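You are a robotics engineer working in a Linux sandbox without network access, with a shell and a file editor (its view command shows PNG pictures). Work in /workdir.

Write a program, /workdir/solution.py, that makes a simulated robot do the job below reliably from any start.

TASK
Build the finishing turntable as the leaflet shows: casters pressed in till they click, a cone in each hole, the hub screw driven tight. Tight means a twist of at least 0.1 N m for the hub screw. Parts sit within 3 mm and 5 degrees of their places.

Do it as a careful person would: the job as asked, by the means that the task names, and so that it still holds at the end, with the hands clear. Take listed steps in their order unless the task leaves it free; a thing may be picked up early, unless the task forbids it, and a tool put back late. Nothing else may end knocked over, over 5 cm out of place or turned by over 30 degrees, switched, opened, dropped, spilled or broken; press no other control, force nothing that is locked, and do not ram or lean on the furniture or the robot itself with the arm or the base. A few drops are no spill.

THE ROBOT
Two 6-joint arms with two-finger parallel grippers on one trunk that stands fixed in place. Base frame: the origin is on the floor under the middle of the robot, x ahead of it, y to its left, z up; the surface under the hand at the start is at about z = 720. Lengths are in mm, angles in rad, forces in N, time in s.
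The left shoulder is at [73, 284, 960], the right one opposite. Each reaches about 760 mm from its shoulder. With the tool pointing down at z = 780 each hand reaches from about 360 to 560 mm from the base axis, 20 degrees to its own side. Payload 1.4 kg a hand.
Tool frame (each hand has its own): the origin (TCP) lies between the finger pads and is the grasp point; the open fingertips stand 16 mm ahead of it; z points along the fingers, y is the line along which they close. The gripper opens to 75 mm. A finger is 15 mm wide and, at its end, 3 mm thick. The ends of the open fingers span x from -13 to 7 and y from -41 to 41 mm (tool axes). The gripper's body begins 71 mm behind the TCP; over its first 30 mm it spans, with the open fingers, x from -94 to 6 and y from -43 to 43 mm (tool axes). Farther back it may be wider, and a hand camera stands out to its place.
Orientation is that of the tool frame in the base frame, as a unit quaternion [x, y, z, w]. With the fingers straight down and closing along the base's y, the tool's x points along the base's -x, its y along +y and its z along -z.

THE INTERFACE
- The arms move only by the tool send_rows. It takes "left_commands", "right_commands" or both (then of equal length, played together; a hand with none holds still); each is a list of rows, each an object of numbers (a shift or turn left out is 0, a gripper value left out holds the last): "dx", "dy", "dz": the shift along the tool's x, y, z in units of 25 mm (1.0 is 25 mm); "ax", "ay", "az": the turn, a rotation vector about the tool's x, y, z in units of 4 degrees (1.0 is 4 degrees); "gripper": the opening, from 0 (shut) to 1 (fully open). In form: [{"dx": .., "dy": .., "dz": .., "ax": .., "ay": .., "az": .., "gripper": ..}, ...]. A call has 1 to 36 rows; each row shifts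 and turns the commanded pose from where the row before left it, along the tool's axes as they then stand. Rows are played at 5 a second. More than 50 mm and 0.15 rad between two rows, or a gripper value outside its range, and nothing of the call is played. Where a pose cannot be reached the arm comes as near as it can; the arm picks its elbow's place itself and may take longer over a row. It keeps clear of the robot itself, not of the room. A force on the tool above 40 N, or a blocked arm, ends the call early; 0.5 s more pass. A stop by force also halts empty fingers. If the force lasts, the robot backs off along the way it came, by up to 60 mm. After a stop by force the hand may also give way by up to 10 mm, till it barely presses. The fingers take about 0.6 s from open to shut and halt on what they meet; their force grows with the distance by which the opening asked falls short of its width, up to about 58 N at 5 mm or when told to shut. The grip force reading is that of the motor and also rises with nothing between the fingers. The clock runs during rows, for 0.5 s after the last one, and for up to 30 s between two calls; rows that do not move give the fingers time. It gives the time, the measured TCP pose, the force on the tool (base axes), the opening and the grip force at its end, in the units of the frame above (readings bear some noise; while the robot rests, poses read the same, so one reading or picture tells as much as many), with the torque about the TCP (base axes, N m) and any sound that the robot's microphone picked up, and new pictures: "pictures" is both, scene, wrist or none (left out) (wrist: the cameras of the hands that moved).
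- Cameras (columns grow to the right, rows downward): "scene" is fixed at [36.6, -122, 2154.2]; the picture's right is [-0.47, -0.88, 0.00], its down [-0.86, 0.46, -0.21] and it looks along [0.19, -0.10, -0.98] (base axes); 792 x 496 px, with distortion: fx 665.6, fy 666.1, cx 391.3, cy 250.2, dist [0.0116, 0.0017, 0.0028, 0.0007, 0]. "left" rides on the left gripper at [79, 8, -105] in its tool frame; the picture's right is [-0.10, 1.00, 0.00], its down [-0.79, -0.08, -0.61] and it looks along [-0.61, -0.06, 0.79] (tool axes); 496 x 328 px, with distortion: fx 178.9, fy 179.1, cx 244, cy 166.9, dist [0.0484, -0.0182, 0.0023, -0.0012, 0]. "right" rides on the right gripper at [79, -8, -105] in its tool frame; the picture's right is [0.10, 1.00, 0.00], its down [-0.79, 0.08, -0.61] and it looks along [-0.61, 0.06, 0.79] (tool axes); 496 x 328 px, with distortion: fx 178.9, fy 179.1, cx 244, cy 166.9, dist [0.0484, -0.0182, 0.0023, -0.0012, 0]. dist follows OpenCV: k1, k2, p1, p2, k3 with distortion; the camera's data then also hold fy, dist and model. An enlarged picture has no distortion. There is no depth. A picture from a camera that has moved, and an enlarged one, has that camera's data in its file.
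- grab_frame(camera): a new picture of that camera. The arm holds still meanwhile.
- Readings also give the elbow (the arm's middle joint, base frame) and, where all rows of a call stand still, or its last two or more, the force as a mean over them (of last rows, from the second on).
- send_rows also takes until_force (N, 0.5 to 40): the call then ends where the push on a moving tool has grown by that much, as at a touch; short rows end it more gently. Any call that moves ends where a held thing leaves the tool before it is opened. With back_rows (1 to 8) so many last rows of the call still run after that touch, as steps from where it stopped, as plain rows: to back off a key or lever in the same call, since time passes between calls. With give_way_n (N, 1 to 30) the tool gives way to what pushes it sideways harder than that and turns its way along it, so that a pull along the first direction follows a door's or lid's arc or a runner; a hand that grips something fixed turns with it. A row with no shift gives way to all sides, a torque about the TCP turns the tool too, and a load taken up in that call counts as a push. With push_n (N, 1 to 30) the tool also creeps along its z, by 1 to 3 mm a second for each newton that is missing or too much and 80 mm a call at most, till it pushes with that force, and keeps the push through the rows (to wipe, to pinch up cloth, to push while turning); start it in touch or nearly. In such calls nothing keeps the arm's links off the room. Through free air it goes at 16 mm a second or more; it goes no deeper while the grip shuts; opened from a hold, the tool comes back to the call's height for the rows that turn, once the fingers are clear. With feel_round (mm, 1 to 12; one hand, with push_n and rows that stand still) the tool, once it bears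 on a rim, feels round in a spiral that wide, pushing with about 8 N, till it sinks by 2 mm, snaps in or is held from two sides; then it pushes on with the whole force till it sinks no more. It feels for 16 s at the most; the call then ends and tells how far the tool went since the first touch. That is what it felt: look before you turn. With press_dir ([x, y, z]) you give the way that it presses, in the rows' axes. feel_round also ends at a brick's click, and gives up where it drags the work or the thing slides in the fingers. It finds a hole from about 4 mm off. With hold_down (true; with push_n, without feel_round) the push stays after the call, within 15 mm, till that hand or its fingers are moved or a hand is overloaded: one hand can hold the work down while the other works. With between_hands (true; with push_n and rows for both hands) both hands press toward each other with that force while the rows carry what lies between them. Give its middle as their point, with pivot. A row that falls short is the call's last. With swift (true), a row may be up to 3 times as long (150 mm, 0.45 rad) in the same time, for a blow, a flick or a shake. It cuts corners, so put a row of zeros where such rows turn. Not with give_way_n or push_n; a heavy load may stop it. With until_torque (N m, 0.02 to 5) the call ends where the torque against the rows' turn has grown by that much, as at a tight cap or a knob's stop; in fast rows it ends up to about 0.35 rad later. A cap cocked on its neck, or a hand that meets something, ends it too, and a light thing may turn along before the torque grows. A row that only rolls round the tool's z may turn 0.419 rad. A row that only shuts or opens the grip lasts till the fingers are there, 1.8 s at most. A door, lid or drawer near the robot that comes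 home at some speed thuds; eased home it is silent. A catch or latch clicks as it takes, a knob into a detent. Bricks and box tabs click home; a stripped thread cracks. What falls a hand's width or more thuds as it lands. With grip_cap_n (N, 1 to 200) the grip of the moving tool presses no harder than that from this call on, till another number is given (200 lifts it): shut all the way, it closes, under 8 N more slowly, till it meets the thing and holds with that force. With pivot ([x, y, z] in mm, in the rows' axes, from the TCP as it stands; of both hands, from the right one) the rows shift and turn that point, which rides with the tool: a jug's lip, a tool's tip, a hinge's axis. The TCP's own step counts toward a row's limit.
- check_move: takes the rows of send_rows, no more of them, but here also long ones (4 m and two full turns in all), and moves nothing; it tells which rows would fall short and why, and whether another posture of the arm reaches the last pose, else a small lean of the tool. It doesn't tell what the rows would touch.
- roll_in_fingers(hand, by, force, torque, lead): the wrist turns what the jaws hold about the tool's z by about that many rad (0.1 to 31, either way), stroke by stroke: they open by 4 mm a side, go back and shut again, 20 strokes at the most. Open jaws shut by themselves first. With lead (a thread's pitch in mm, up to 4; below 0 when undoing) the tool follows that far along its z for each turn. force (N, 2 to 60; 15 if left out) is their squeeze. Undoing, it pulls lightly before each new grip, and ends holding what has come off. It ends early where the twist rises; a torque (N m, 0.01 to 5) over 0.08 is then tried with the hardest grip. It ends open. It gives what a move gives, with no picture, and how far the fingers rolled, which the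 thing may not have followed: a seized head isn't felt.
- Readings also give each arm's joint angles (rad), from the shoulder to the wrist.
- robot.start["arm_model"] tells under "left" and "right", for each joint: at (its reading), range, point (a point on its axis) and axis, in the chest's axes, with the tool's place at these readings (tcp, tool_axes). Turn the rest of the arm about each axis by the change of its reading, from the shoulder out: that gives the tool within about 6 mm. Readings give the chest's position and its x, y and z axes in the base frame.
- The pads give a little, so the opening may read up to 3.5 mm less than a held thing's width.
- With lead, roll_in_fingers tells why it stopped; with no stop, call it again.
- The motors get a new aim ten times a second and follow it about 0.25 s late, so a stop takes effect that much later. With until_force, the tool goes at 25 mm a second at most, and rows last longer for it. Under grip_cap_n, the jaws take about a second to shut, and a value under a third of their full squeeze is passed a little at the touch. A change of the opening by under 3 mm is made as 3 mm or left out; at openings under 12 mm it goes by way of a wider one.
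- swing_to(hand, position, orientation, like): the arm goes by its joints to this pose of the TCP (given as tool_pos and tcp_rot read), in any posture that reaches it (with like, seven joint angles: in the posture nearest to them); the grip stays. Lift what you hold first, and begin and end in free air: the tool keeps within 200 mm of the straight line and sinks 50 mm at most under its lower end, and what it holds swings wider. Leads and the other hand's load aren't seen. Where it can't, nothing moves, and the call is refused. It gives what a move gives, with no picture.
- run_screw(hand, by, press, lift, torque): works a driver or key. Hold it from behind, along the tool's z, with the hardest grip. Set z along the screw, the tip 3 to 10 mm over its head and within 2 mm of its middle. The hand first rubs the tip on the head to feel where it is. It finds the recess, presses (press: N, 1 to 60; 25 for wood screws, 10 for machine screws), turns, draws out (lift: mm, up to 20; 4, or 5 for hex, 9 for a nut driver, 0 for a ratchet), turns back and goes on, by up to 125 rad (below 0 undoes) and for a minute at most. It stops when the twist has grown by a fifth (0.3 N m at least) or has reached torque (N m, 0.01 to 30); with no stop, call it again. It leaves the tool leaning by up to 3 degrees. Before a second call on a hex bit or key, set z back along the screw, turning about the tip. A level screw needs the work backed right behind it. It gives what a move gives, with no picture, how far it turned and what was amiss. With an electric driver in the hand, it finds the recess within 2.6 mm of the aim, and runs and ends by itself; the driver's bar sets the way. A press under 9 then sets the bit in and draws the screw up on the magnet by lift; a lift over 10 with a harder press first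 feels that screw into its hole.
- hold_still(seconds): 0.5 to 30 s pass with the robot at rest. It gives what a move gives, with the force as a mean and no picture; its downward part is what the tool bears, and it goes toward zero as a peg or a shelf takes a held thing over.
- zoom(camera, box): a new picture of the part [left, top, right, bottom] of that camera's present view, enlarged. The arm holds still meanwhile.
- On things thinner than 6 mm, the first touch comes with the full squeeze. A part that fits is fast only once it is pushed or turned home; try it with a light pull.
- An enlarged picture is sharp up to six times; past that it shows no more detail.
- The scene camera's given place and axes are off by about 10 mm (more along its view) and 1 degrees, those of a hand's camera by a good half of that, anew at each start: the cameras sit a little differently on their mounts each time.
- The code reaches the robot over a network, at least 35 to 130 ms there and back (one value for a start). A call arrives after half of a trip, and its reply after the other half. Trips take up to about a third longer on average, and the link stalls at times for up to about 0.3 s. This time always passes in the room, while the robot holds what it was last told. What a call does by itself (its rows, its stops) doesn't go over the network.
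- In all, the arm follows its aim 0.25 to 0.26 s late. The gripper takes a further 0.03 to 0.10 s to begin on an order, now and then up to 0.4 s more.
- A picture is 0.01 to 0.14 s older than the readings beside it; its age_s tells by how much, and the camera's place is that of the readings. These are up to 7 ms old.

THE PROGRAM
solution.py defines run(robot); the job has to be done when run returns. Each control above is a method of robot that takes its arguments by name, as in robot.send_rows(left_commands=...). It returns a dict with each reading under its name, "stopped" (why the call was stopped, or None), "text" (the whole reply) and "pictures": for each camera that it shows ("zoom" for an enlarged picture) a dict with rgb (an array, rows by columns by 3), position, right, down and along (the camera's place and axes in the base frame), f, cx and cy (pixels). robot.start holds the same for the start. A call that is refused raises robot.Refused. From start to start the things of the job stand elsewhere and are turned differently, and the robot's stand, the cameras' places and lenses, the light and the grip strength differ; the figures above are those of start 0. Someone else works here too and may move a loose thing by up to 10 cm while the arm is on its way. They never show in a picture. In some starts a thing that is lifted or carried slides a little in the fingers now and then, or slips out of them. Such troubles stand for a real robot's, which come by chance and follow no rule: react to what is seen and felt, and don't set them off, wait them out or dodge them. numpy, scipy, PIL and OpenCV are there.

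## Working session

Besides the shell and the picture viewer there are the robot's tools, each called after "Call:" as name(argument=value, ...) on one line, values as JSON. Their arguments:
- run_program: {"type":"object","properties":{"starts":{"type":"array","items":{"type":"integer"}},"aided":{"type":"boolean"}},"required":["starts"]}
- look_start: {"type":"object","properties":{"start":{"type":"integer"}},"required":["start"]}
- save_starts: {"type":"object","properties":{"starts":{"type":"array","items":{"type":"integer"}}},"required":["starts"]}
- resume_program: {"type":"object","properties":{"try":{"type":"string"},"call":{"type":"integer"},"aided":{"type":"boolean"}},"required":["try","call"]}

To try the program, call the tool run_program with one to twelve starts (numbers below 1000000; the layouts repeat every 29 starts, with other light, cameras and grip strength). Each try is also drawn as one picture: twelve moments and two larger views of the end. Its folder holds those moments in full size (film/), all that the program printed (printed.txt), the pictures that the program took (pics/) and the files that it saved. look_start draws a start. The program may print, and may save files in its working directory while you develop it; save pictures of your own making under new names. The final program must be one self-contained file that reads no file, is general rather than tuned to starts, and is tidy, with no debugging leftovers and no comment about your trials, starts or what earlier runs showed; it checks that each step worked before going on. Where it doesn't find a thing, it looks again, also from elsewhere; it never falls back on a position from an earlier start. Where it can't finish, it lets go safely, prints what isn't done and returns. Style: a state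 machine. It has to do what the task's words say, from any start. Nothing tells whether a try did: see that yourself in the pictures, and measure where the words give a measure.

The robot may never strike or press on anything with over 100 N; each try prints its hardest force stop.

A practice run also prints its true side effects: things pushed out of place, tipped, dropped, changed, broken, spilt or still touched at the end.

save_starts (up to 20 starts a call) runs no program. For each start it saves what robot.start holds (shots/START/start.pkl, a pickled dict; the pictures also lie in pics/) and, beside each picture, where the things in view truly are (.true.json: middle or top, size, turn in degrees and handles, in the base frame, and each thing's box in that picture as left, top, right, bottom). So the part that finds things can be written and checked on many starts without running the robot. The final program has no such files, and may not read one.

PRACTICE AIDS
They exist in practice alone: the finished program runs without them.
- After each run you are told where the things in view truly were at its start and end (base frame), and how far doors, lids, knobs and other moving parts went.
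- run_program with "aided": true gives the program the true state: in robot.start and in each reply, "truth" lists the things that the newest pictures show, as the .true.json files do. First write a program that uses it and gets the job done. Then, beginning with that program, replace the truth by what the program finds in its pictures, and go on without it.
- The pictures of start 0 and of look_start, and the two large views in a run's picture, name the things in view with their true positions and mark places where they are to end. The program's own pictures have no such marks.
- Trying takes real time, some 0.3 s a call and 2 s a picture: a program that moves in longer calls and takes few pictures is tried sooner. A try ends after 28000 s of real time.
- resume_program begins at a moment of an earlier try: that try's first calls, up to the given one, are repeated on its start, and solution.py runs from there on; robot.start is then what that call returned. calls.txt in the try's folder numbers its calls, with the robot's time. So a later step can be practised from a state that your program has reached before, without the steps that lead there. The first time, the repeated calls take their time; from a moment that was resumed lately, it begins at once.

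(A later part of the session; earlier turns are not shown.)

```bash
cd /workdir && ls src && wc -l src/* && cat src/n_job.py
```

```text
a_geometry.py
c_view.py
d_shapes.py
e_calibration.py
f_plates.py
g_arm.py
h_scene.py
i_parts.py
j_pilot.py
k_hand.py
l_cell.py
m_plan.py
n_job.py
   165 src/a_geometry.py
   265 src/c_view.py
   309 src/d_shapes.py
   171 src/e_calibration.py
   211 src/f_plates.py
   223 src/g_arm.py
   230 src/h_scene.py
   201 src/i_parts.py
   152 src/j_pilot.py
   251 src/k_hand.py
   277 src/l_cell.py
   107 src/m_plan.py
   669 src/n_job.py
  3231 total
# ---------------------------------------------------------------- the job, as a state machine

class State(Enum):
    SURVEY = auto()
    CHOOSE = auto()
    SEARCH = auto()
    EXAMINE = auto()
    PLAN = auto()
    TAKE = auto()
    CARRY = auto()
    SET_DOWN = auto()
    INSERT = auto()
    STRAIGHTEN = auto()
    CLICK = auto()
    CHECK = auto()
    REVIEW = auto()
    SEEK_DRIVER = auto()
    FETCH_DRIVER = auto()
    SEAT_BIT = auto()
    DRIVE = auto()
    RETURN_DRIVER = auto()
    FINISH = auto()
    RECOVER = auto()
    GIVE_UP = auto()
    DONE = auto()


def leaflet(scene):
    """All seats, in the leaflet's order."""
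    return ([Seat(scene, CASTER, BASE, (*hole, 11), 10, 10) for hole in BASE.holes]
            + [Seat(scene, SLEEVE, BASE, (0, 0, 21), 46), Seat(scene, PLATTER, BASE, (0, 0, 35), 32)]
            + [Seat(scene, CONE, PLATTER, (*hole, 4), 8, 8) for hole in PLATTER.holes]
            + [Seat(scene, WASHER, PLATTER, (0, 0, 28.4), 3.6), Seat(scene, SCREW, PLATTER, (0, 0, 28), 9.4, 9.4)])


class Job:
    """Each state is a method of the same name that does one step, checks it, and gives the next state.
    Trouble in any of them leads to RECOVER."""

    PECKS = np.array([[(0, 0), (0, 0), (0, 0), (1, 0), (-1, 0), (0, 1), (0, -1)],
                      [(0, 0), (0, 0), (2, 0), (-2, 0), (1, 1), (-1, -1), (0, 0)],
                      [(0, 0), (1, -1), (-1, 1), (0, 2), (0, -2), (3, 0), (-3, 0)]])
    ABOVE_ALL = TABLE + 96
    BORE, THREAD, TIGHT = 5.5, 6.6, 0.35
    MOST_TROUBLES, MOST_STATES, MOST_SETBACKS, MOST_SECONDS = 45, 500, 6, 3600

    def __init__(self, robot):
        self.robot, self.cell = robot, Cell(robot)
        self.scene = self.cell.scene
        self.steps, self.filled = leaflet(self.scene), []
        self.cones, (self.washer, self.screw) = self.steps[-8:-2], self.steps[-2:]
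        self.arm = self.part = self.move = self.unchecked = self.driver_home = None
        self.places, self.setbacks, self.last_seen = [], [], np.array([450.0, -100.0, TABLE])
        self.states = self.troubles = self.sweeps = self.searches = self.attempts = self.detours = self.drives = self.reviews_due = 0
        self.tight = self.quitting = self.driver_is_lost = False
        self.driven = 0.0

    def run(self, state=State.SURVEY):
        while state is not State.DONE:
            self.states += 1
            state = self.step(State.GIVE_UP if self.is_spent() and not self.quitting else state)
        missing = [f"{count} {shape.name}(s) not fitted" for shape, count in Counter(seat.shape for seat in self.free).items()]
        missing += ["the hub screw isn't tight"] * (not self.tight)
        missing += ["the driver isn't back in its block"] * self.driver_is_out
        print("Not done: " + "; ".join(missing) if missing else "The turntable is built.")

    def step(self, state):
        try:
            return getattr(self, state.name.lower())()
        except Exception as trouble:
            print(f"{state.name}: {trouble}")
            self.troubles += 1
            if self.troubles > self.MOST_TROUBLES + 12:
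                return State.DONE
            if state in (State.EXAMINE, State.PLAN, State.TAKE):
                self.setbacks.append(self.part.middle)
            if state in (State.TAKE, State.INSERT, State.SET_DOWN, State.FETCH_DRIVER, State.DRIVE):
                self.arm.shunned.append(self.arm.q)
            return State.RECOVER

    def is_spent(self):
        seconds = max(arm.reply["time_s"] for arm in self.cell.arms.values())
        return self.troubles > self.MOST_TROUBLES or self.states > self.MOST_STATES or seconds > self.MOST_SECONDS

    @property
    def free(self):
        return [seat for seat in self.steps if seat not in self.filled]

    @property
    def seats(self):
        """The free seats of the leaflet's present step."""
        return [seat for seat in self.free if seat.shape is self.free[0].shape]

    @property
    def wanted(self):
        return Counter(seat.shape for seat in self.free if seat.shape is not PLATTER)

    @property
    def driver_is_out(self):
        driver = self.scene.fixtures.get(DRIVER)
        return self.driver_home is not None and bool(self.driver_is_lost or driver is None or tilt_of(driver.pose) > 30)

    def use(self, arm):
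        self.arm = arm
        self.cell.make_way(arm)
        return arm

    def setbacks_at(self, part):
        return sum(length(part.middle - place) < 20 for place in self.setbacks)

    def fill(self, seat):
        """Count a seat as filled, and make a fresh start for the next one."""
        self.filled += [seat] * (seat not in self.filled)
        self.scene.fitted += [seat] * (seat not in self.scene.fitted and seat.shape is not PLATTER)
        self.searches = self.detours = 0
        for arm in self.cell.arms.values():
            arm.shunned = []

    def unfill(self, seat, offset=None):
        """Count the part at a seat, or off it by a pose in the seat's axes, as a loose one again."""
        print(f"the {seat.shape.name} doesn't sit in its place")
        self.filled = [other for other in self.filled if other is not seat]
        self.scene.fitted.remove(seat)
        self.part = Thing(seat.shape, seat.pose if offset is None else seat.pose @ offset, 2.0)
        self.scene.loose.append(self.part)

    def miss(self, part):
        """Note that a part is gone from where it was, so that the search for it begins there."""
        self.last_seen = part.middle * [1, 1, 0] + [0, 0, TABLE]
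        self.places.insert(0, self.last_seen)

    def notice(self, views, near, radius):
        """Find the loose parts round a point. A cone that stands in one of the mounted platter's holes isn't loose."""
        self.cell.notice(views, self.wanted, near, radius)
        if not self.cell.platter_is_mounted:
            return
        for part in [part for part in self.scene.loose if part.shape is CONE and tilt_of(part.pose) < 6]:
            foot = place(inverse(self.scene.fixtures[PLATTER].pose) @ part.pose)
            if abs(length(foot[:2]) - length(PLATTER.holes[0])) < 4 and abs(foot[2] - self.cones[0].foot[2]) < 3.5:
                self.scene.loose.remove(part)
                for seat in self.cones:
                    if length(seat.middle - part.middle) < 8:
                        self.fill(seat)

    # ------------------------------------------------------------ finding parts

    def survey(self):
        cell = self.cell
        if self.sweeps == 3:
            return State.GIVE_UP
        self.sweeps += 1
        for arm in cell.arms.values():
            arm.swing(arm.parked)
        cell.calibrate(cell.sweep(12 * (self.sweeps - 1)))
        cell.place_fixtures()
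        if any(shape not in self.scene.fixtures for shape in (BASE, PLATTER, DRIVER)):
            return State.SURVEY
        cell.study_base()
        cell.place_fixtures()
        cell.notice(cell.survey, self.wanted, np.array([200.0, -130.0, TABLE]), 720, 0.15)
        cell.survey = None
        return State.CHOOSE

    def choose(self):
        if self.driver_is_lost:
            return State.SEEK_DRIVER
        things = [*self.scene.loose, *self.scene.fixtures.values()] if self.free else []
        parts = [part for part in things if part.shape is self.free[0].shape and self.setbacks_at(part) < self.MOST_SETBACKS]
        if self.reviews_due and not any(part.shape is CONE for part in parts):
            return State.REVIEW
        if not self.free:
            return State.FINISH if self.tight and not self.driver_is_out else State.FETCH_DRIVER
        if not parts:
            return State.GIVE_UP if self.free[0].shape is PLATTER else State.SEARCH

        def difficulty(part):
            nearest = min((length(other.middle - part.middle) for other in self.scene.loose if other is not part), default=99)
            return 3 * self.setbacks_at(part) + (tilt_of(part.pose) > 20) + (nearest < 50) - part.agreement

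        self.part = min(parts, key=difficulty)
        return State.EXAMINE

    def search(self):
        """Look closely at the next place where a missing part may lie: first where one was lost, then all over."""
        if not self.places:
            if self.searches == 2:
                return State.GIVE_UP
            self.searches, self.setbacks = self.searches + 1, []
            spots = grid([280, 450, 620], np.arange(-700, 420, 170) + 60 * self.searches, [TABLE])
            self.places = [spot for spot in spots if self.scene.crowded_round(spot, 70) < 1]
        self.places.sort(key=lambda spot: length(spot - self.last_seen))
        target = self.places.pop(0)
        try:
            views = [self.cell.sight(target, 290, 170, slant=10 + 12 * (self.searches // 2))]
        except NoWay:
            return State.SEARCH
        views += [self.cell.arms[views[0].hand].look(spot, 80) for spot in target + grid([-60, 60], [-60, 60], [0])]
        self.notice(views, target, 150)
        return State.CHOOSE

    def examine(self):
        """Look closely at the chosen part and its neighbours. In front of the leaflet or the wall, a part may
        not stand out; the hand that takes it then has to bear out the earlier sighting."""
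        cell, part, filled = self.cell, self.part, len(self.filled)
        if part.shape is PLATTER:
            if cell.levels[PLATTER] is None or not cell.track(PLATTER, cell.sight(part.middle, 280, 130, slant=15), 10):
                cell.refind(PLATTER)
            if not cell.platter_is_mounted:
                return State.PLAN
            self.fill(self.seats[0])
            return State.CHOOSE
        found = self.find_again(part)
        if len(self.filled) > filled:
            return State.CHOOSE
        if found:
            self.part = found
            return State.PLAN
        if part.shape is not SCREW and part.agreement > 0.6 and self.setbacks_at(part) < 2 and self.scene.crowded_round(part.middle, 30):
            self.scene.loose.append(part)
            return State.PLAN
        self.setbacks += [part.middle] * 2
        if part.agreement < 0.5:
            return State.CHOOSE
        self.miss(part)
        return State.SEARCH

    def find_again(self, part):
        """A part as close views show it, or None. One view will do if it stands upright where it was expected."""
        views = []
        for slant in (28, 12):
            views.append(self.cell.sight(part.middle, 170, 55, slant=slant, unlike=views, apart=30, skip=[part, *self.scene.loose]))
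            if len(views) == 2 or tilt_of(part.pose) < 5 and not self.setbacks_at(part):
                self.cell.adjust_trays(views, part.middle)
                self.notice(views, part.middle, 60)
                found = min((other for other in self.scene.loose if other.shape is part.shape),
                            key=lambda other: length(other.middle - part.middle), default=None)
                gap = length(found.middle - part.middle) if found else np.inf
                if gap < 5 and tilt_of(found.pose) < 3 and found.agreement > 0.6:
                    break
        return found if gap < 30 else None

    def plan(self):
        cell, part = self.cell, self.part
        for desperate in (False, True):
            takings = {arm: arm.takings(part, desperate) for arm in cell.arms.values()}
            self.move = plan_move(cell, part, takings, self.seats, 5 * self.detours)
            if self.move and self.move.cost < DEAD_END:
                return State.TAKE
        raise Trouble(f"no hand can move the {part.shape.name} at {part.middle.round()}")

    # ------------------------------------------------------------ moving parts

    def take(self):
        arm, part, move = self.use(self.move.arm), self.part, self.move
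        if part.shape is not PLATTER:
            part.pose = move.taking @ move.grasp
        offset = place(move.taking @ shift(*arm.FINGERTIPS)) - part.middle
        arm.hover(move.taking, 30, 40, arm.widest(move.taking, part, move.opening))
        self.cell.follow_part(arm, part)
        arm.move(placed(move.taking, part.middle + offset + [0, 0, 3]) @ shift(*-arm.FINGERTIPS), 10)
        self.cell.follow_part(arm, part)
        for rounds in (5, 2, 2):
            arm.steer(part.middle + offset, arm.FINGERTIPS, (0.9, 0.8, 1.2), rounds)
            miss = length(place(arm.pose @ shift(*arm.FINGERTIPS)) - part.middle - offset)
            if miss < 3.5 or miss > 9:
                break
        if miss > 4.5:
            raise Trouble(f"the fingers don't get round the {part.shape.name}")
        arm.grip(part)
        self.attempts = 0
        if part.shape is SCREW and length(arm.foot - place(self.screw.pose)) < 8:
            return State.STRAIGHTEN
        arm.lift(30)
        return State.CARRY

    def carry(self):
        """Bring the held part over a free seat, or over a free spot of the table, as suits the way it is held."""
        cell, arm = self.cell, self.use(self.arm)
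        support = arm.inspect()
        part, ways = Thing(arm.held.shape, arm.pose @ arm.held.pose), {arm: arm.holding()}
        tries = 0 if support < 0.3 else 1 if support < 0.53 and part.shape is CONE else len(self.PECKS)
        if self.attempts < tries and not self.quitting:
            self.move = plan_move(cell, part, ways, self.seats, 5 * self.detours + 4)
        else:
            self.move = cheapest(detours(cell, part, ways, self.seats))
        self.move = self.move or plan_shedding(cell, arm)
        seat = self.move.seat
        if seat is None:
            arm.hover(self.move.setting, 30, 50)
            return State.SET_DOWN
        planned, plate = seat.middle, self.scene.fixtures[seat.plate]
        arm.hover(self.move.setting, seat.entry + 22, max(seat.entry + 22, self.ABOVE_ALL - seat.pose[2, 3]))
        if part.shape is PLATTER:
            view = cell.sight(plate.middle, 320, 130, slant=58, skip=[plate])
            there = cell.fit_plate(BASE, view, 8).support > 0.4
        else:
            view = arm.look(plate.middle, 130)
            there = cell.track(seat.plate, view, 10, 12)
        if not there:
            self.use(arm).park()
            cell.refind(seat.plate)
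            return State.CARRY
        if part.shape is CONE and len(self.seats) > 1 and cone_votes(view, seat.pose) > 0.6:
            self.fill(seat)
            return State.CARRY
        return State.INSERT if length(seat.middle - planned) < 14 else State.CARRY

    def set_down(self):
        arm = self.arm
        goal = self.move.setting @ arm.held.pose
< truncated lines 339-388 >
...post's hole with the screw, whose tip stays in the washer's bore below that rim;
        tells whether it stands deep enough to be let go."""
        arm, point, sunk = self.arm, place(self.arm.held.pose), self.arm.foot[2]
        arm.relax()
        way, spot = arm.sinking(point)[0], np.r_[arm.foot[:2], rim - self.BORE]
        against = unit(way * [-1, -1, 0])
        for along, across in ((1, 0), (1, 1), (1, -1), (2, 0), (0, 1), (0, -1), (1, 0)):
            if arm.foot[2] < rim - self.BORE - 1.8:
                break
            arm.steer(spot + along * against + across * np.cross(against, [0, 0, 1]) - 4 * way, point, (0.7, 0.35, 0.35), 3)
            arm.sink_to(spot[2], 0.022, 6)
            sunk = arm.foot[2]
            arm.relax()
        return min(sunk + 0.5, arm.foot[2]) < rim - 4

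    def straighten(self):
        """Set the screw upright where it leans in the washer, and start it anew; drawn out, it would lift the washer."""
        arm = self.arm
        arm.sink_to(arm.foot[2], 0.022)
        arm.relax()
        rim = arm.foot[2] + self.BORE
        arm.move(arm.upright_at(placed(self.screw.pose, arm.foot + [0, 0, 2])), 6)
        if self.start_screw(rim):
            return self.release(self.screw)
        arm.lift(30)
        return State.CARRY

    def follow_seat(self, seat):
        """Follow a seat's plate with the holding hand's camera, unless the held platter hides it."""
        return seat.shape is PLATTER or self.cell.track(seat.plate, self.arm.look(self.scene.fixtures[seat.plate].middle, 130))

    def learn_from_touch(self, seat):
        """See how the held part, which stands on the seat's rim, lies to the seat; gives the height of its foot."""
        self.arm.inspect()
        if seat.shape is PLATTER:
            self.cell.relate_platter(self.arm, seat.foot[2] + seat.entry)
        elif self.follow_seat(seat):
            self.arm.touch_at(seat.mouth[2, 3])
        return self.arm.foot[2]

    def release(self, seat):
        arm, self.unchecked = self.arm, seat
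        part = arm.let_go()
        if seat.shape is PLATTER:
            self.cell.lay_platter(part.pose, self.cell.MOUNTED)
        else:
            self.scene.fitted.append(seat)
        arm.rise(30, 25)
        return State.CLICK if seat.shape is CASTER else State.CHECK

    def click(self):
        """Press a caster home with the shut fingertips, harder and harder till it clicks."""
        seat = self.unchecked
        for _ in range(3):
            if self.has_clicked():
                break
            push = cheapest(plan_push(arm, place(seat.pose @ shift(z=CASTER.height + 2))) for arm in self.cell.arms.values())
            arm = self.use(push.arm)
            arm.hover(push.pose, 12, 16, 0)
            if not self.cell.track(BASE, arm.look(self.scene.fixtures[BASE].middle, 130), 8):
                self.cell.refind(BASE)
                return State.CLICK
            top, way = place(seat.pose @ shift(z=CASTER.height + 2)), arm.sinking(arm.FINGERTIPS)[0]
            arm.move(placed(push.pose, top - arm.HOVER * way) @ shift(*-arm.FINGERTIPS), 12)
            arm.steer(top - arm.HOVER * way, arm.FINGERTIPS, (4.0, 0.8, 0.6))
            arm.sink(arm.FINGERTIPS, place(arm.pose @ shift(*arm.FINGERTIPS))[2] - top[2], 0.012)
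            for force in (12, 6, 6, 6):
                if not self.has_clicked() and place(arm.pose @ shift(*arm.FINGERTIPS))[2] > top[2] - 9:
                    arm.press([0, 0, -force], arm.FINGERTIPS, force / 12)
            arm.relax()
            arm.rise(25, 25)
        return self.conclude(self.has_clicked())

    def has_clicked(self):
        return any("snap" in arm.sounds for arm in self.cell.arms.values())

    def check(self):
        """See that the part just set in sits in its place."""
        cell, seat, platter = self.cell, self.unchecked, self.scene.fixtures[PLATTER]
        if seat.shape is PLATTER:
            if not cell.track(PLATTER, cell.sight(seat.middle, 260, 130, slant=20, skip=[platter]), 6):
                cell.refind(PLATTER)
            return self.conclude(True)
        if seat.shape is CONE:
            view, self.reviews_due = self.arm.look(platter.middle, 130), 3
            if cell.track(PLATTER, view, 8) and cone_votes(view, seat.pose) > 0.3:
                return self.conclude(True)
            self.conclude(True)
            return State.REVIEW
        (offset,) = cell.look_into([seat])
        return self.conclude(seat.holds(offset), offset)

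    def conclude(self, filled, offset=None):
        """Count the seat just worked on as filled, or its part as a loose one again, which may have been seen off it."""
        seat, self.unchecked = self.unchecked, None
        for arm in self.cell.arms.values():
            arm.sounds = []
        if filled:
            self.fill(seat)
            return State.CHOOSE
        self.unfill(seat, offset)
        return State.EXAMINE if offset is None else State.PLAN

    def review(self):
        """See which of the platter's holes truly have their cones."""
        self.reviews_due -= 1
        for seat, offset in zip(self.cones, self.cell.look_into(self.cones)):
            if seat.holds(offset) and seat not in self.filled:
                self.fill(seat)
            elif not seat.holds(offset) and seat in self.filled:
                self.unfill(seat, offset)
        self.reviews_due = 0
        return State.CHOOSE

    # ------------------------------------------------------------ the hub screw

    @property
    def screw_pose(self):
        return self.screw.pose @ shift(z=-self.driven)

    @property
    def screw_top(self):
        return self.screw_pose @ shift(z=SCREW.height)

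    def seek_driver(self):
        if self.sweeps == 7:
            return State.GIVE_UP
        self.sweeps += 1
        self.driver_is_lost = not self.cell.refind_driver(12 * (self.sweeps % 2))
        return State.CHOOSE

    def fetch_driver(self):
        driver = self.scene.fixtures[DRIVER]
        self.move = cheapest(move for arm in self.cell.arms.values()
                             for move in plan_driving(arm, driver_takings(arm, driver), place(self.screw_top)))
        if self.move is None:
            print("no hand can bring the driver to the screw")
            return State.GIVE_UP
        arm = self.use(self.move.arm)
        arm.travel(arm.joints(self.move.taking @ shift(z=-DRIVER.APPROACH)), self.move.opening)
        fit = fit_pose(DRIVER, driver.pose, [arm.look(driver.middle + [0, 0, 20], 130)], spread_matrix((1, 1, 5), (3, 3, 2)), (6, 3, 1.5, 1))
        if fit.support < 0.3:
            self.driver_is_lost = True
            raise Trouble("the driver wasn't in front of the hand")
        driver.pose = fit.pose
        T = driver.pose @ inverse(self.move.grasp)
        arm.move(T, 15)
        arm.steer(place(T), (0, 0, 0), 1.2)
        self.driver_home = self.driver_home if self.driver_is_out else driver.pose
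        arm.grip(driver)
        arm.move(raised(arm.pose, DRIVER.DRAW), 10)
        return State.RETURN_DRIVER if self.tight else State.SEAT_BIT

    def seat_bit(self):
        """Lower the bit into the screw's recess, watched from two sides by the other hand. Each miss tells how far
        the bit drifts on its way down."""
        cell, arm = self.cell, self.use(self.arm)
        self.drives += 1
        move = cheapest(plan_driving(arm, arm.holding(), place(self.screw_top)))
        if move is None or self.drives > 5:
            return State.GIVE_UP
        arm.hover(move.setting, 22, 26)
        posts = []
        for _ in range(2):
            posts.append(cell.sight(place(self.screw_top), 220, 130, slant=65, unlike=posts, apart=70, skip=[self.screw]))
        if cell.fit_plate(PLATTER, posts[-1], 8, 6).support < 0.3:
            self.use(arm).park()
            cell.refind(PLATTER)
            return State.SEAT_BIT
        top, posts, drift, landing = self.screw_top, [view.q for view in posts], np.zeros(2), None
        for look in range(30):
            posts.reverse()
            miss = self.watch_bit(posts, 6 if look else 16) - place(top)
            if miss[2] < -1.4 and length(miss[:2]) < 2.0:
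                return State.DRIVE
            if landing is None and miss[2] < 11:
                landing = (miss + arm.sinking(place(arm.held.pose))[0] * max(miss[2], 0))[:2] + drift
                if length(landing) < 1.4:
                    arm.sink_to(top[2, 3] - 4)
                    arm.relax()
                    arm.press([0, 0, -5], place(arm.held.pose), 0.8)
                    continue
            elif landing is not None:
                drift = (drift + 0.5 * (miss[:2] - landing).clip(-2, 2)).clip(-2, 2)
            if miss[2] < 2:
                arm.relax()
                arm.sink_to(top[2, 3] + arm.HOVER)
            arm.aim(shift(*-drift) @ top, 0.7)
            landing = None
        raise Trouble("the bit didn't go into the recess")

    def watch_bit(self, posts, span):
        """The place of the bit's tip, up to a span (mm) off its reckoned one, as seen from some joint angles of the other arm."""
        arm, watcher, views = self.arm, self.cell.other(self.arm), []
        for q in posts:
            if abs(q - watcher.q).max() > 0.05:
                watcher.travel(q)
            views.append(watcher.look(place(self.screw_top) + [0, 0, 45], 75))
            if pin(views[-1], HEAD, self.screw_pose, [(WASHER, self.washer.pose)]) < 0.3:
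                raise Trouble("the screw's head isn't to be seen")
        arm.read(watcher.reply)
        tip, support = find_bit(views, arm.pose @ arm.held.pose, span)
        if support < 0.35:
            raise Trouble("the driver's bit isn't to be seen")
        arm.held.pose = inverse(arm.pose) @ tip
        return place(tip)

    def drive(self):
        """Press the driver, which starts it, and follow the screw down till it resists or the clutch clicks."""
        arm, point = self.arm, place(self.arm.held.pose)
        start, arm.sounds = arm.foot[2], []
        down = arm.joints(raised(arm.pose, -0.3)) - arm.joints(arm.pose)
        arm.relax()
        arm.press([0, 0, -15], point, 1.0)
        idle = arm.twist
        for spell in range(42):
            arm.send([arm.order + down * (spell < 20)] * 4)
            resists = "click" in arm.sounds or abs(arm.twist - idle) > self.TIGHT
            if resists:
                break
            if spell in (23, 31):
                arm.press([0, 0, -2.5], point, 0.5)
        arm.relax()
        self.driven = float(np.clip(self.driven + start - arm.foot[2], 0, self.THREAD))
        self.tight = resists and self.driven > self.THREAD / 2
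        arm.move(raised(arm.pose, 22), 8)
        return State.RETURN_DRIVER if self.tight else State.SEAT_BIT

    def return_driver(self):
        """Feel for the block's hole with the bit, first by sight and then in ever wider rings, and lower the driver into it."""
        arm = self.use(self.arm)
        mouth = placed(self.driver_home, [*place(self.driver_home)[:2], TABLE + BLOCK.thickness])
        turns = np.arange(-180, 180, 10)
        costs = driver_cost(arm, raised(spun(mouth, turns), 15) @ inverse(arm.held.pose), DRIVER.width) + abs(turns)
        mouth = mouth @ turn(2, np.radians(turns[costs.argmin()] if np.isfinite(costs).any() else 0))
        arm.hover(mouth @ inverse(arm.held.pose), 12, 25)
        for tried, offset in enumerate(np.r_[np.zeros((4, 3)), ring(5, 0, 6), ring(10, 0, 11), ring(15, 0, 16)]):
            arm.aim(shift(*offset) @ mouth, 1.0)
            arm.sink_to(mouth[2, 3] - 20)
            if arm.foot[2] < mouth[2, 3] - 3 and arm.lower_into(raised(mouth, -30), 10) < 16:
                self.use(arm).move(arm.upright_at(placed(mouth, [*arm.foot[:2], DRIVER.REST - 2])), 10)
                break
            if tried < 3:
                self.cell.relate_bit(arm, mouth)
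            mouth[2, 3] = max(mouth[2, 3], arm.foot[2])
            arm.sink_to(mouth[2, 3] + 2 * arm.HOVER)
        if arm.foot[2] > DRIVER.REST + 25:
            raise Trouble("the bit didn't go into the block")
        arm.let_go(arm.FULL_OPENING)
        self.scene.set_fixture(DRIVER, placed(mouth, place(self.driver_home)))
        self.reviews_due = 3
        arm.move(arm.pose @ shift(z=-DRIVER.APPROACH), 15)
        return State.GIVE_UP if self.quitting else State.CHOOSE

    # ------------------------------------------------------------ endings

    def finish(self):
        """Take the hands clear."""
        for arm in self.cell.arms.values():
            self.use(arm).park()
        return State.DONE

    def recover(self):
        """Find out what the hands still hold, lift them clear, and take up the job where it makes sense."""
        if self.cell.survey is not None:
            return State.GIVE_UP if self.quitting else State.SURVEY
        for arm in self.cell.arms.values():
            arm.rest(2)
            if arm.has_lost():
                lost, arm.held = Thing(arm.held.shape, arm.pose @ arm.held.pose), None
                print(f"the {lost.shape.name} has slipped out of the {arm.hand} hand")
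                self.miss(lost)
                if lost.shape is PLATTER:
                    self.cell.lay_platter(shift(*self.last_seen + [0, 0, 50]), None)
                if lost.shape is DRIVER:
                    self.driver_is_lost, self.reviews_due = True, 3
            lowest = min(arm.pose[2, 3], arm.foot[2] + 15 if arm.held else np.inf)
            if lowest < self.ABOVE_ALL:
                arm.relax()
                arm.rest(3, None if arm.held else max(arm.opening, self.move.opening if self.move else 0))
                arm.lift(self.ABOVE_ALL + 10 - lowest)
        if self.driver_is_lost and DRIVER not in self.scene.fixtures:
            self.scene.set_fixture(DRIVER, self.driver_home)
        if self.quitting:
            return State.GIVE_UP
        if self.arm and self.arm.held:
            if self.arm.held.shape is DRIVER:
                return State.RETURN_DRIVER if self.tight else State.SEAT_BIT
            return State.CARRY
        if self.unchecked:
            return State.CLICK if self.unchecked.shape is CASTER else State.CHECK
        return State.CHOOSE

    def give_up(self):
        """Put down what is held: in its place or on a free spot, and failing that, gently where it is."""
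        if not self.quitting:
            self.quitting, self.troubles = True, self.MOST_TROUBLES
        arm = self.arm
        if arm and arm.held:
            if self.troubles < self.MOST_TROUBLES + 6:
                return State.RETURN_DRIVER if arm.held.shape is DRIVER else State.CARRY
            points = np.concatenate(arm.held.shape.hulls(arm.pose @ arm.held.pose))
            arm.follow(arm.joints(straight(arm.pose, raised(arm.pose, (self.scene.ground_at(points) - points[:, 2]).max()), 10)))
            arm.let_go(arm.FULL_OPENING)
            arm.rise(60)
        return State.FINISH


def run(robot):
    Job(robot).run()
```

```bash
cd /workdir && cat src/l_cell.py; cat edit.py; cat build.py; cat lint.py
```

```text
# ---------------------------------------------------------------- the robot at its table

class Cell:
    """Both arms and all that they know of the table."""

    STATIONS = ((300, 380, -3), (420, 300, 8), (500, 380, 20), (500, 130, 20), (390, 80, 13), (300, 150, -2))
    STATION_HEIGHT, TILES = 1005, ((28, 0, 244, 143), (244, 0, 460, 143))
    HOLED = (BASE, PLATTER, CASTER_TRAY, CONE_TRAY)
    MOUNTED, REACH = TABLE + 35, 780

    def __init__(self, robot):
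        start = robot.start
        self.scene = Scene()
        self.calibration = Calibration({hand: inverse(read_pose(start, hand)) @ picture_pose(start["pictures"][hand])
                                        for hand in SIDES})
        self.arms = {hand: Hand(robot, hand, self.calibration, self.scene) for hand in SIDES}
        self.survey, self.trays, self.levels = [], {}, {BASE: TABLE, PLATTER: TABLE}

    def other(self, arm):
        return self.arms["left" if arm.hand == "right" else "right"]

    def make_way(self, arm):
        """Park the other arm unless it holds something, and tell the scene where to reckon with the arms."""
        other = self.other(arm)
        if not other.held:
            arm.note_place(arm.q)
            other.park()
        arm.note_place(arm.parked)
        other.note_place(other.q if other.held else other.parked)

    def view_of(self, arm, target, distance, radius, opening=None, **wishes):
        """A picture of a point from a well-chosen place, or None if the arm has none."""
        self.make_way(arm)
        for q in islice(arm.viewpoints(target, distance, **wishes), 4):
            try:
                arm.travel(q, opening)
            except NoWay:
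                continue
            return arm.look(target, radius)
        return None

    def sight(self, target, distance, radius, **wishes):
        """A picture of a point by the nearest empty hand that gets one."""
        arms = sorted((arm for arm in self.arms.values() if not arm.held), key=lambda arm: length(target - shoulder(arm.side)))
        for arm, eased_wishes in [(arm, more) for more in ({}, {"margin": 12}) for arm in arms]:
            view = self.view_of(arm, target, distance, radius, **{**wishes, **eased_wishes})
            if view:
                return view
        raise NoWay(f"no camera gets a sight of {target.round()}")

    # ------------------------------------------------------------ the first look round

    def sweep(self, farther):
        """Pictures of the whole table from high above it, with the hands pitched so much (degrees) farther out."""
        views = []
        for arm in self.arms.values():
            self.make_way(arm)
            for x, y, pitch in self.STATIONS:
                pose = hand_pose([x, y * arm.side, self.STATION_HEIGHT], 0, pitch + farther)
                arm.follow(arm.between(arm.q, joints_for(arm.side, pose)), arm.FULL_OPENING)
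                views += [arm.picture(tile) for tile in self.TILES]
            arm.follow(arm.between(arm.q, arm.parked))
        return views

    def calibrate(self, views):
        """Learn the arms' errors from the plates that these views show, and place those plates in the scene."""
        calibration = self.calibration
        self.survey += views
        for view in views:
            calibration.locate(view)
            holes = find_holes(view, TABLE + 18)
            for plate in self.HOLED:
                fit = find_plate(plate, view, holes, TABLE)
                if fit:
                    calibration.add(view, plate, fit)
        calibration.solve()
        self.survey = [view for view in self.survey if not any(np.allclose(view.q, q) for q in calibration.doubted)]
        for view in self.survey:
            calibration.locate(view)
        for plate, spot in calibration.latest.items():
            self.scene.set_fixture(plate, calibration.spots[spot])

    def place_fixtures(self):
        """Find the trays and the driver in the survey, and map what else stands about."""
        scene = self.scene
        for tray in (CASTER_TRAY, CONE_TRAY, HUB_TRAY):
            known = scene.fixtures.pop(tray, None)
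            fits = [fit_pose(tray, known.pose, self.survey, LEVEL, (1.2,))] if tray in self.calibration.latest else []
            if not fits or fits[0].support < 0.4:
                fits.append(find_outline(tray, self.survey, scene.covered(scene.fixtures.values(), 4)))
            fit = max(fits, key=lambda fit: fit.support)
            if fit.support > 0.3:
                scene.set_fixture(tray, fit.pose)
                self.trays[tray] = Thing(tray, fit.pose)
        for shape, pose in zip((BLOCK, DRIVER), find_driver(self.survey) or ()):
            scene.set_fixture(shape, pose)
        scene.map_clutter(self.survey)

    def study_base(self):
        """Look at the base with both hands from several sides, which ties the arms to each other."""
        for arm in self.arms.values():
            views = []
            for slant, opening in ((30, 42), (30, 20), (45, 68), (10, 75)):
                target = self.scene.fixtures[BASE].middle
                view = self.view_of(arm, target, 320, 125, opening, slant=slant, unlike=views, margin=60)
                views += [view] if view else []
            self.calibration.find_fingers(arm.hand, views)
            self.calibrate(views)

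    # ------------------------------------------------------------ keeping up with things

    @property
    def platter_is_mounted(self):
        return self.levels[PLATTER] == self.MOUNTED

    def place_plate(self, plate, pose):
        """Note a plate's pose; the base stays under a mounted platter."""
        self.scene.set_fixture(plate, pose)
        if plate is PLATTER and self.platter_is_mounted:
            self.scene.set_fixture(BASE, placed(self.scene.fixtures[BASE].pose, [*place(pose)[:2], TABLE]))

    def lay_platter(self, pose, level):
        """Note that the platter has come to lie at a level, or anyhow (None). Mounted, it hides the casters."""
        self.levels[PLATTER] = level
        self.place_plate(PLATTER, pose if level is None else levelled(pose, level))
        if self.platter_is_mounted:
            self.scene.fitted = [seat for seat in self.scene.fitted if seat.shape is SLEEVE]

    def fit_plate(self, plate, view, span, spin=6, pose=None):
        """A plate's fit in a view, up to a span (mm) from a pose or from where it was. The base may have spun that
        far (degrees), and the platter by any angle."""
        pose = self.scene.fixtures[plate].pose if pose is None else pose
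        seats = [seat for seat in self.scene.fitted if seat.plate is plate]
        view = view.without([hull for arm in self.arms.values() if arm.held and arm.hand != view.hand
                             for hull in arm.held.shape.hulls(arm.pose @ arm.held.pose) + FINGERS.hulls(arm.pose, arm.opening)])

        def fitted(shape, start, view):
            anchor = start if self.levels[plate] is None else levelled(start, self.levels[plate])
            return fit_pose(shape, start, [view], spread_matrix((0.5, 0.5, 3), (3, 3, 2)), (2.5, 1.5, 1.0, 0.6), anchor)

        laden = Laden(plate, seats)
        if plate is not PLATTER:
            return fitted(laden, next(likely_poses(laden, view, pose, span, spin)), view)
        bare = view.without_yellow()
        filled = [any(np.allclose(seat.foot[:2], hole) for seat in seats) for hole in PLATTER.holes]
        start = turn_platter(view, fitted(PLATTER_RIM, next(likely_poses(PLATTER_RIM, bare, pose, span, 0)), bare).pose, filled)
        starts = start @ turn(2, np.radians(np.arange(-6, 6.1)))
        return fitted(laden, starts[edge_score(laden.edges(view, start), starts, view, 1.2).argmax()], view)

    def track(self, plate, view, span=5.0, spin=6):
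        """Follow a plate in a view; tells whether it was there. Its edges show less well from low down."""
        fit = self.fit_plate(plate, view, span, spin)
        there = fit.support > np.interp(unit(view.eye - place(fit.pose))[2], (0.4, 0.65), (0.36, 0.5))
        if there:
            self.place_plate(plate, fit.pose)
        return there

    def relate_platter(self, arm, height):
        """Place the base by how the other hand sees it lie to the held platter, which rests that high above it."""
        own = arm.pose @ arm.held.pose
        view = self.other(arm).look(place(own) - [0, 0, 20], 130)
        base = self.fit_plate(BASE, view, 6)
        view = view.without(FINGERS.hulls(arm.pose, arm.opening) + PLATTER.hulls(own)[1:])
        seen = fit_pose(PLATTER, placed(own, [*place(own)[:2], base.pose[2, 3] + height]), [view],
                        spread_matrix((0.5, 0.5, 3), (5, 5, 0.2)), (7.0, 4.0, 2.5, 1.5, 1.0))
        if min(base.support, seen.support) > 0.35:
            self.place_plate(BASE, shift(*place(own) - place(seen.pose)) @ base.pose)

    def relate_bit(self, arm, mouth):
        """Correct the held driver's pose by how the other hand sees its bit stand beside the mouth of the block's hole."""
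        block, own = self.scene.fixtures[BLOCK], arm.pose @ arm.held.pose
        try:
            view = self.sight(place(mouth) + [0, 0, 15], 220, 95, slant=50, skip=[block])
        except NoWay:
            return
        top, pose = placed(mouth, [*place(mouth)[:2], TABLE + BLOCK.thickness]), placed(block.pose, [*place(mouth)[:2], TABLE])
        pin(view, BLOCK, pose, [], 24)
        if pin(view, Hole(BLOCK.hole_radius), top, [(BLOCK, pose)], 4) > 0.3:
            tip, support = find_bit([view], placed(own, [*place(own)[:2], top[2, 3]]), 16)
            change = (view.at_height(view.project(place(tip)), top[2, 3]) - place(own)) * [1, 1, 0]
            if support > 0.35 and length(change) < 25:
                arm.held.pose = inverse(arm.pose) @ shift(*change) @ own

    def search_plate(self, plate, view):
        """A plate's best fit in a view, however far it has been moved."""
        shape, spin = (PLATTER_RIM, 0) if plate is PLATTER else (plate, 36)
        starts = islice(likely_poses(shape, view, self.scene.fixtures[plate].pose, 130, spin, 22), 5)
        return max((self.fit_plate(plate, view, 6, 6, start) for start in starts), key=lambda fit: fit.support * min(fit.in_sight, 0.6))

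    def spot_platter(self, view):
        """Find the loose platter by its holes; after a fall it may lean on something, or sit on its sleeve."""
        x, y, _ = self.scene.fixtures[PLATTER].middle
        fits = []
        for heading, tilt, height in np.r_[grid([0], [0], [8, 40]), grid(range(0, 360, 30), [15, 28], [45])]:
            frame = leaning([x, y, TABLE + height], heading, tilt)
            slanted = view.from_frame(frame)
            fit = find_plate(PLATTER, slanted, find_holes(slanted, PLATTER.thickness), 0, (15, 40))
            fits += [(fit.support, frame @ fit.pose)] if fit else []
        if fits:
            pose = max(fits, key=lambda fit: fit[0])[1]
            spot, flat, seat = place(pose), tilt_of(pose) < 3, [*self.scene.fixtures[BASE].middle[:2], self.MOUNTED]
            self.lay_platter(pose, TABLE if flat and spot[2] < TABLE + 7 else self.MOUNTED if flat and length(spot - seat) < 10 else None)
        return bool(fits)

    def refind(self, plate):
        """Look for a plate that is no longer where it was."""
        views, skip = [], [self.scene.fixtures[plate], *self.scene.fitted]
        for _ in range(3):
            views.append(self.sight(skip[0].middle, 330, 230, slant=15, unlike=views, apart=25, margin=50, skip=skip))
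            if plate is PLATTER and not self.platter_is_mounted and self.spot_platter(views[-1]):
                return None
            fit = self.search_plate(plate, views[-1])
            if fit.support > 0.5 and fit.in_sight > 0.4:
                return self.place_plate(plate, fit.pose)
        raise Trouble(f"the {plate.name} isn't to be seen near its last place")

    def refind_driver(self, farther):
        """Look for the driver all over the table, where it may have fallen, and else in its block; tells whether it is found."""
        scene, block, views = self.scene, self.scene.fixtures[BLOCK], []
        for arm in self.arms.values():
            self.make_way(arm)
        body = find_green_body(scene, self.sweep(farther))
        for _ in range(2 * bool(body)):
            views.append(self.sight(body[0], 300, 200, slant=22, unlike=views, margin=70))
        fit, views = body and fit_lying_driver(views, *body), []
        if fit and fit.support > 0.35:
            scene.set_fixture(DRIVER, fit.pose)
            return True
        for _ in range(2):
            views.append(self.sight(block.middle, 380, 230, slant=40, unlike=views, margin=70, skip=[block, scene.fixtures[DRIVER]]))
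        poses = find_driver(views)
        if poses is None or length(place(poses[0]) - place(block.pose)) > 50:
            return False
        scene.set_fixture(BLOCK, poses[0])
        scene.set_fixture(DRIVER, poses[1])
        return True

    def adjust_trays(self, views, point):
        """Place the trays beside a point as close views show them, which is some millimetres from where the survey did."""
        for tray in (tray for tray in self.trays.values() if tray.distance(point[None])[0] < 35):
            bare = [view.without([hull for part in self.scene.loose for hull in part.hulls()]) for view in views]
            fit = fit_pose(tray.shape, tray.pose, bare, spread_matrix((0.05, 0.05, 1.5), (3, 3, 0.3)), (5.0, 3.0, 1.8, 1.0))
            if fit.support > 0.44 and fit.count > 20:
                self.scene.set_fixture(tray.shape, levelled(fit.pose, TABLE))

    def notice(self, views, wanted, near, radius, least=0.36):
        """Find the loose parts that views show round a point, in place of those known there."""
        scene = self.scene
        found = find_parts(scene, [Evidence(view, scene) for view in views], wanted, near, radius, least)
        found = [part for part in found if min(length(part.middle - shoulder(side)) for side in SIDES.values()) < self.REACH]
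        scene.loose = [part for part in scene.loose if length((part.middle - near)[:2]) > 0.7 * radius
                       and all(new.distance(part.middle[None])[0] > 5 for new in found)]
        scene.loose += [Thing(part.shape, part.pose, part.agreement) for part in found]

    def follow_part(self, arm, part):
        """Fit a part anew in a picture by the hand that is about to take it."""
        if part.shape is PLATTER:
            there = self.track(PLATTER, arm.look(part.middle, 110), 8)
        else:
            pose = relocate(self.scene, part, arm.look(part.middle, 0.65 * part.shape.extent + 14))
            there = pose is not None
            part.pose = pose if there else part.pose
        if not there:
            raise Trouble(f"the {part.shape.name} isn't under the hand")

    def look_into(self, seats):
        """For some seats of one plate: the part, if any, that pictures from two sides show at each, as a pose in the seat's axes."""
        plate, single, wide, sights = seats[0].plate, len(seats) == 1, [], []
        for _ in range(2):
            middle = np.mean([seat.middle for seat in seats], 0)
            wide.append(self.sight(middle, 190 if single else 270, 120, slant=32, unlike=wide, apart=50, skip=seats))
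            if not self.track(plate, wide[-1], 8, 12):
                self.refind(plate)
                raise Trouble(f"the {plate.name} had moved")
            view = self.arms[wide[-1].hand].look(seats[0].middle, 36) if single else wide[-1]
            sights.append([view.from_frame(seat.pose) for seat in seats])
        return [seat.find(views) for seat, views in zip(seats, zip(*sights))]
def sub(p,*pairs):
    p='/workdir/src/'+p if '/' not in p else p; s=open(p).read()
    for a,b in pairs:
        assert a in s,(p,a)
        s=s.replace(a,b)
    open(p,'w').write(s)
def between(p,a,b,new):
    p='/workdir/src/'+p if '/' not in p else p; s=open(p).read(); i=s.index(a); j=s.index(b,i+1) if b else len(s)
    open(p,'w').write(s[:i]+new+s[j:])
import sys,glob
from devtools import source
s=source()
if len(sys.argv)>1: s+='\n\n'+open('dev/rec.py').read()+''.join('\n\n'+open(f).read() for f in sys.argv[1:])
open('solution.py','w').write(s); compile(s,'solution.py','exec'); print(len(s.split('\n')),'lines')
import ast,builtins,sys,symtable,re
from devtools import source
s=source(); tree=ast.parse(s)
top=symtable.symtable(s,'s','exec'); G={x.get_name() for x in top.get_symbols() if x.is_assigned() or x.is_imported() or x.is_namespace()}
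def walk(t):
    for x in t.get_symbols():
        if x.is_global() and x.is_referenced() and x.get_name() not in G and not hasattr(builtins,x.get_name()): print('undefined',x.get_name(),t.get_name())
        if t.get_type()=='function' and x.is_local() and x.is_assigned() and not x.is_referenced() and x.get_name()!='_' and not any(x.get_name() in [y.get_name() for y in c.get_symbols()] for c in t.get_children()): print('unused local',x.get_name(),t.get_name())
        if t.get_type()=='function' and x.is_parameter() and not x.is_referenced() and x.get_name() not in('self','.0') and not any(x.get_name() in [y.get_name() for y in c.get_symbols()] for c in t.get_children()): print('unused param',x.get_name(),t.get_name())
    for c in t.get_children(): walk(c)
walk(top)
used={n.attr for n in ast.walk(tree) if isinstance(n,ast.Attribute) and isinstance(n.ctx,ast.Load)}
defined={n.attr for n in ast.walk(tree) if isinstance(n,ast.Attribute) and isinstance(n.ctx,ast.Store)}|{n.name for n in ast.walk(tree) if isinstance(n,ast.FunctionDef)}
for c in ast.walk(tree):
    if isinstance(c,ast.ClassDef):
        for b in c.body:
            if isinstance(b,ast.Assign): defined|={n.id for t in b.targets for n in ast.walk(t) if isinstance(n,ast.Name)}
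import numpy as np,cv2
from scipy.spatial.transform import Rotation
known=set(dir(np))|set(dir(cv2))|set(dir(np.ndarray))|set(dir(list))|set(dir(dict))|set(dir(str))|set(dir(Rotation))|set(dir(np.linalg))|set(dir(np.add))
print('unknown attrs',sorted(used-defined-known))
names={n.id for n in ast.walk(tree) if isinstance(n,ast.Name) and isinstance(n.ctx,ast.Load)}
print('never used',sorted((defined|G)-used-names))
print('long lines',sum(len(l)>130 for l in s.split('\n')),'total',len(s.split('\n')))
```

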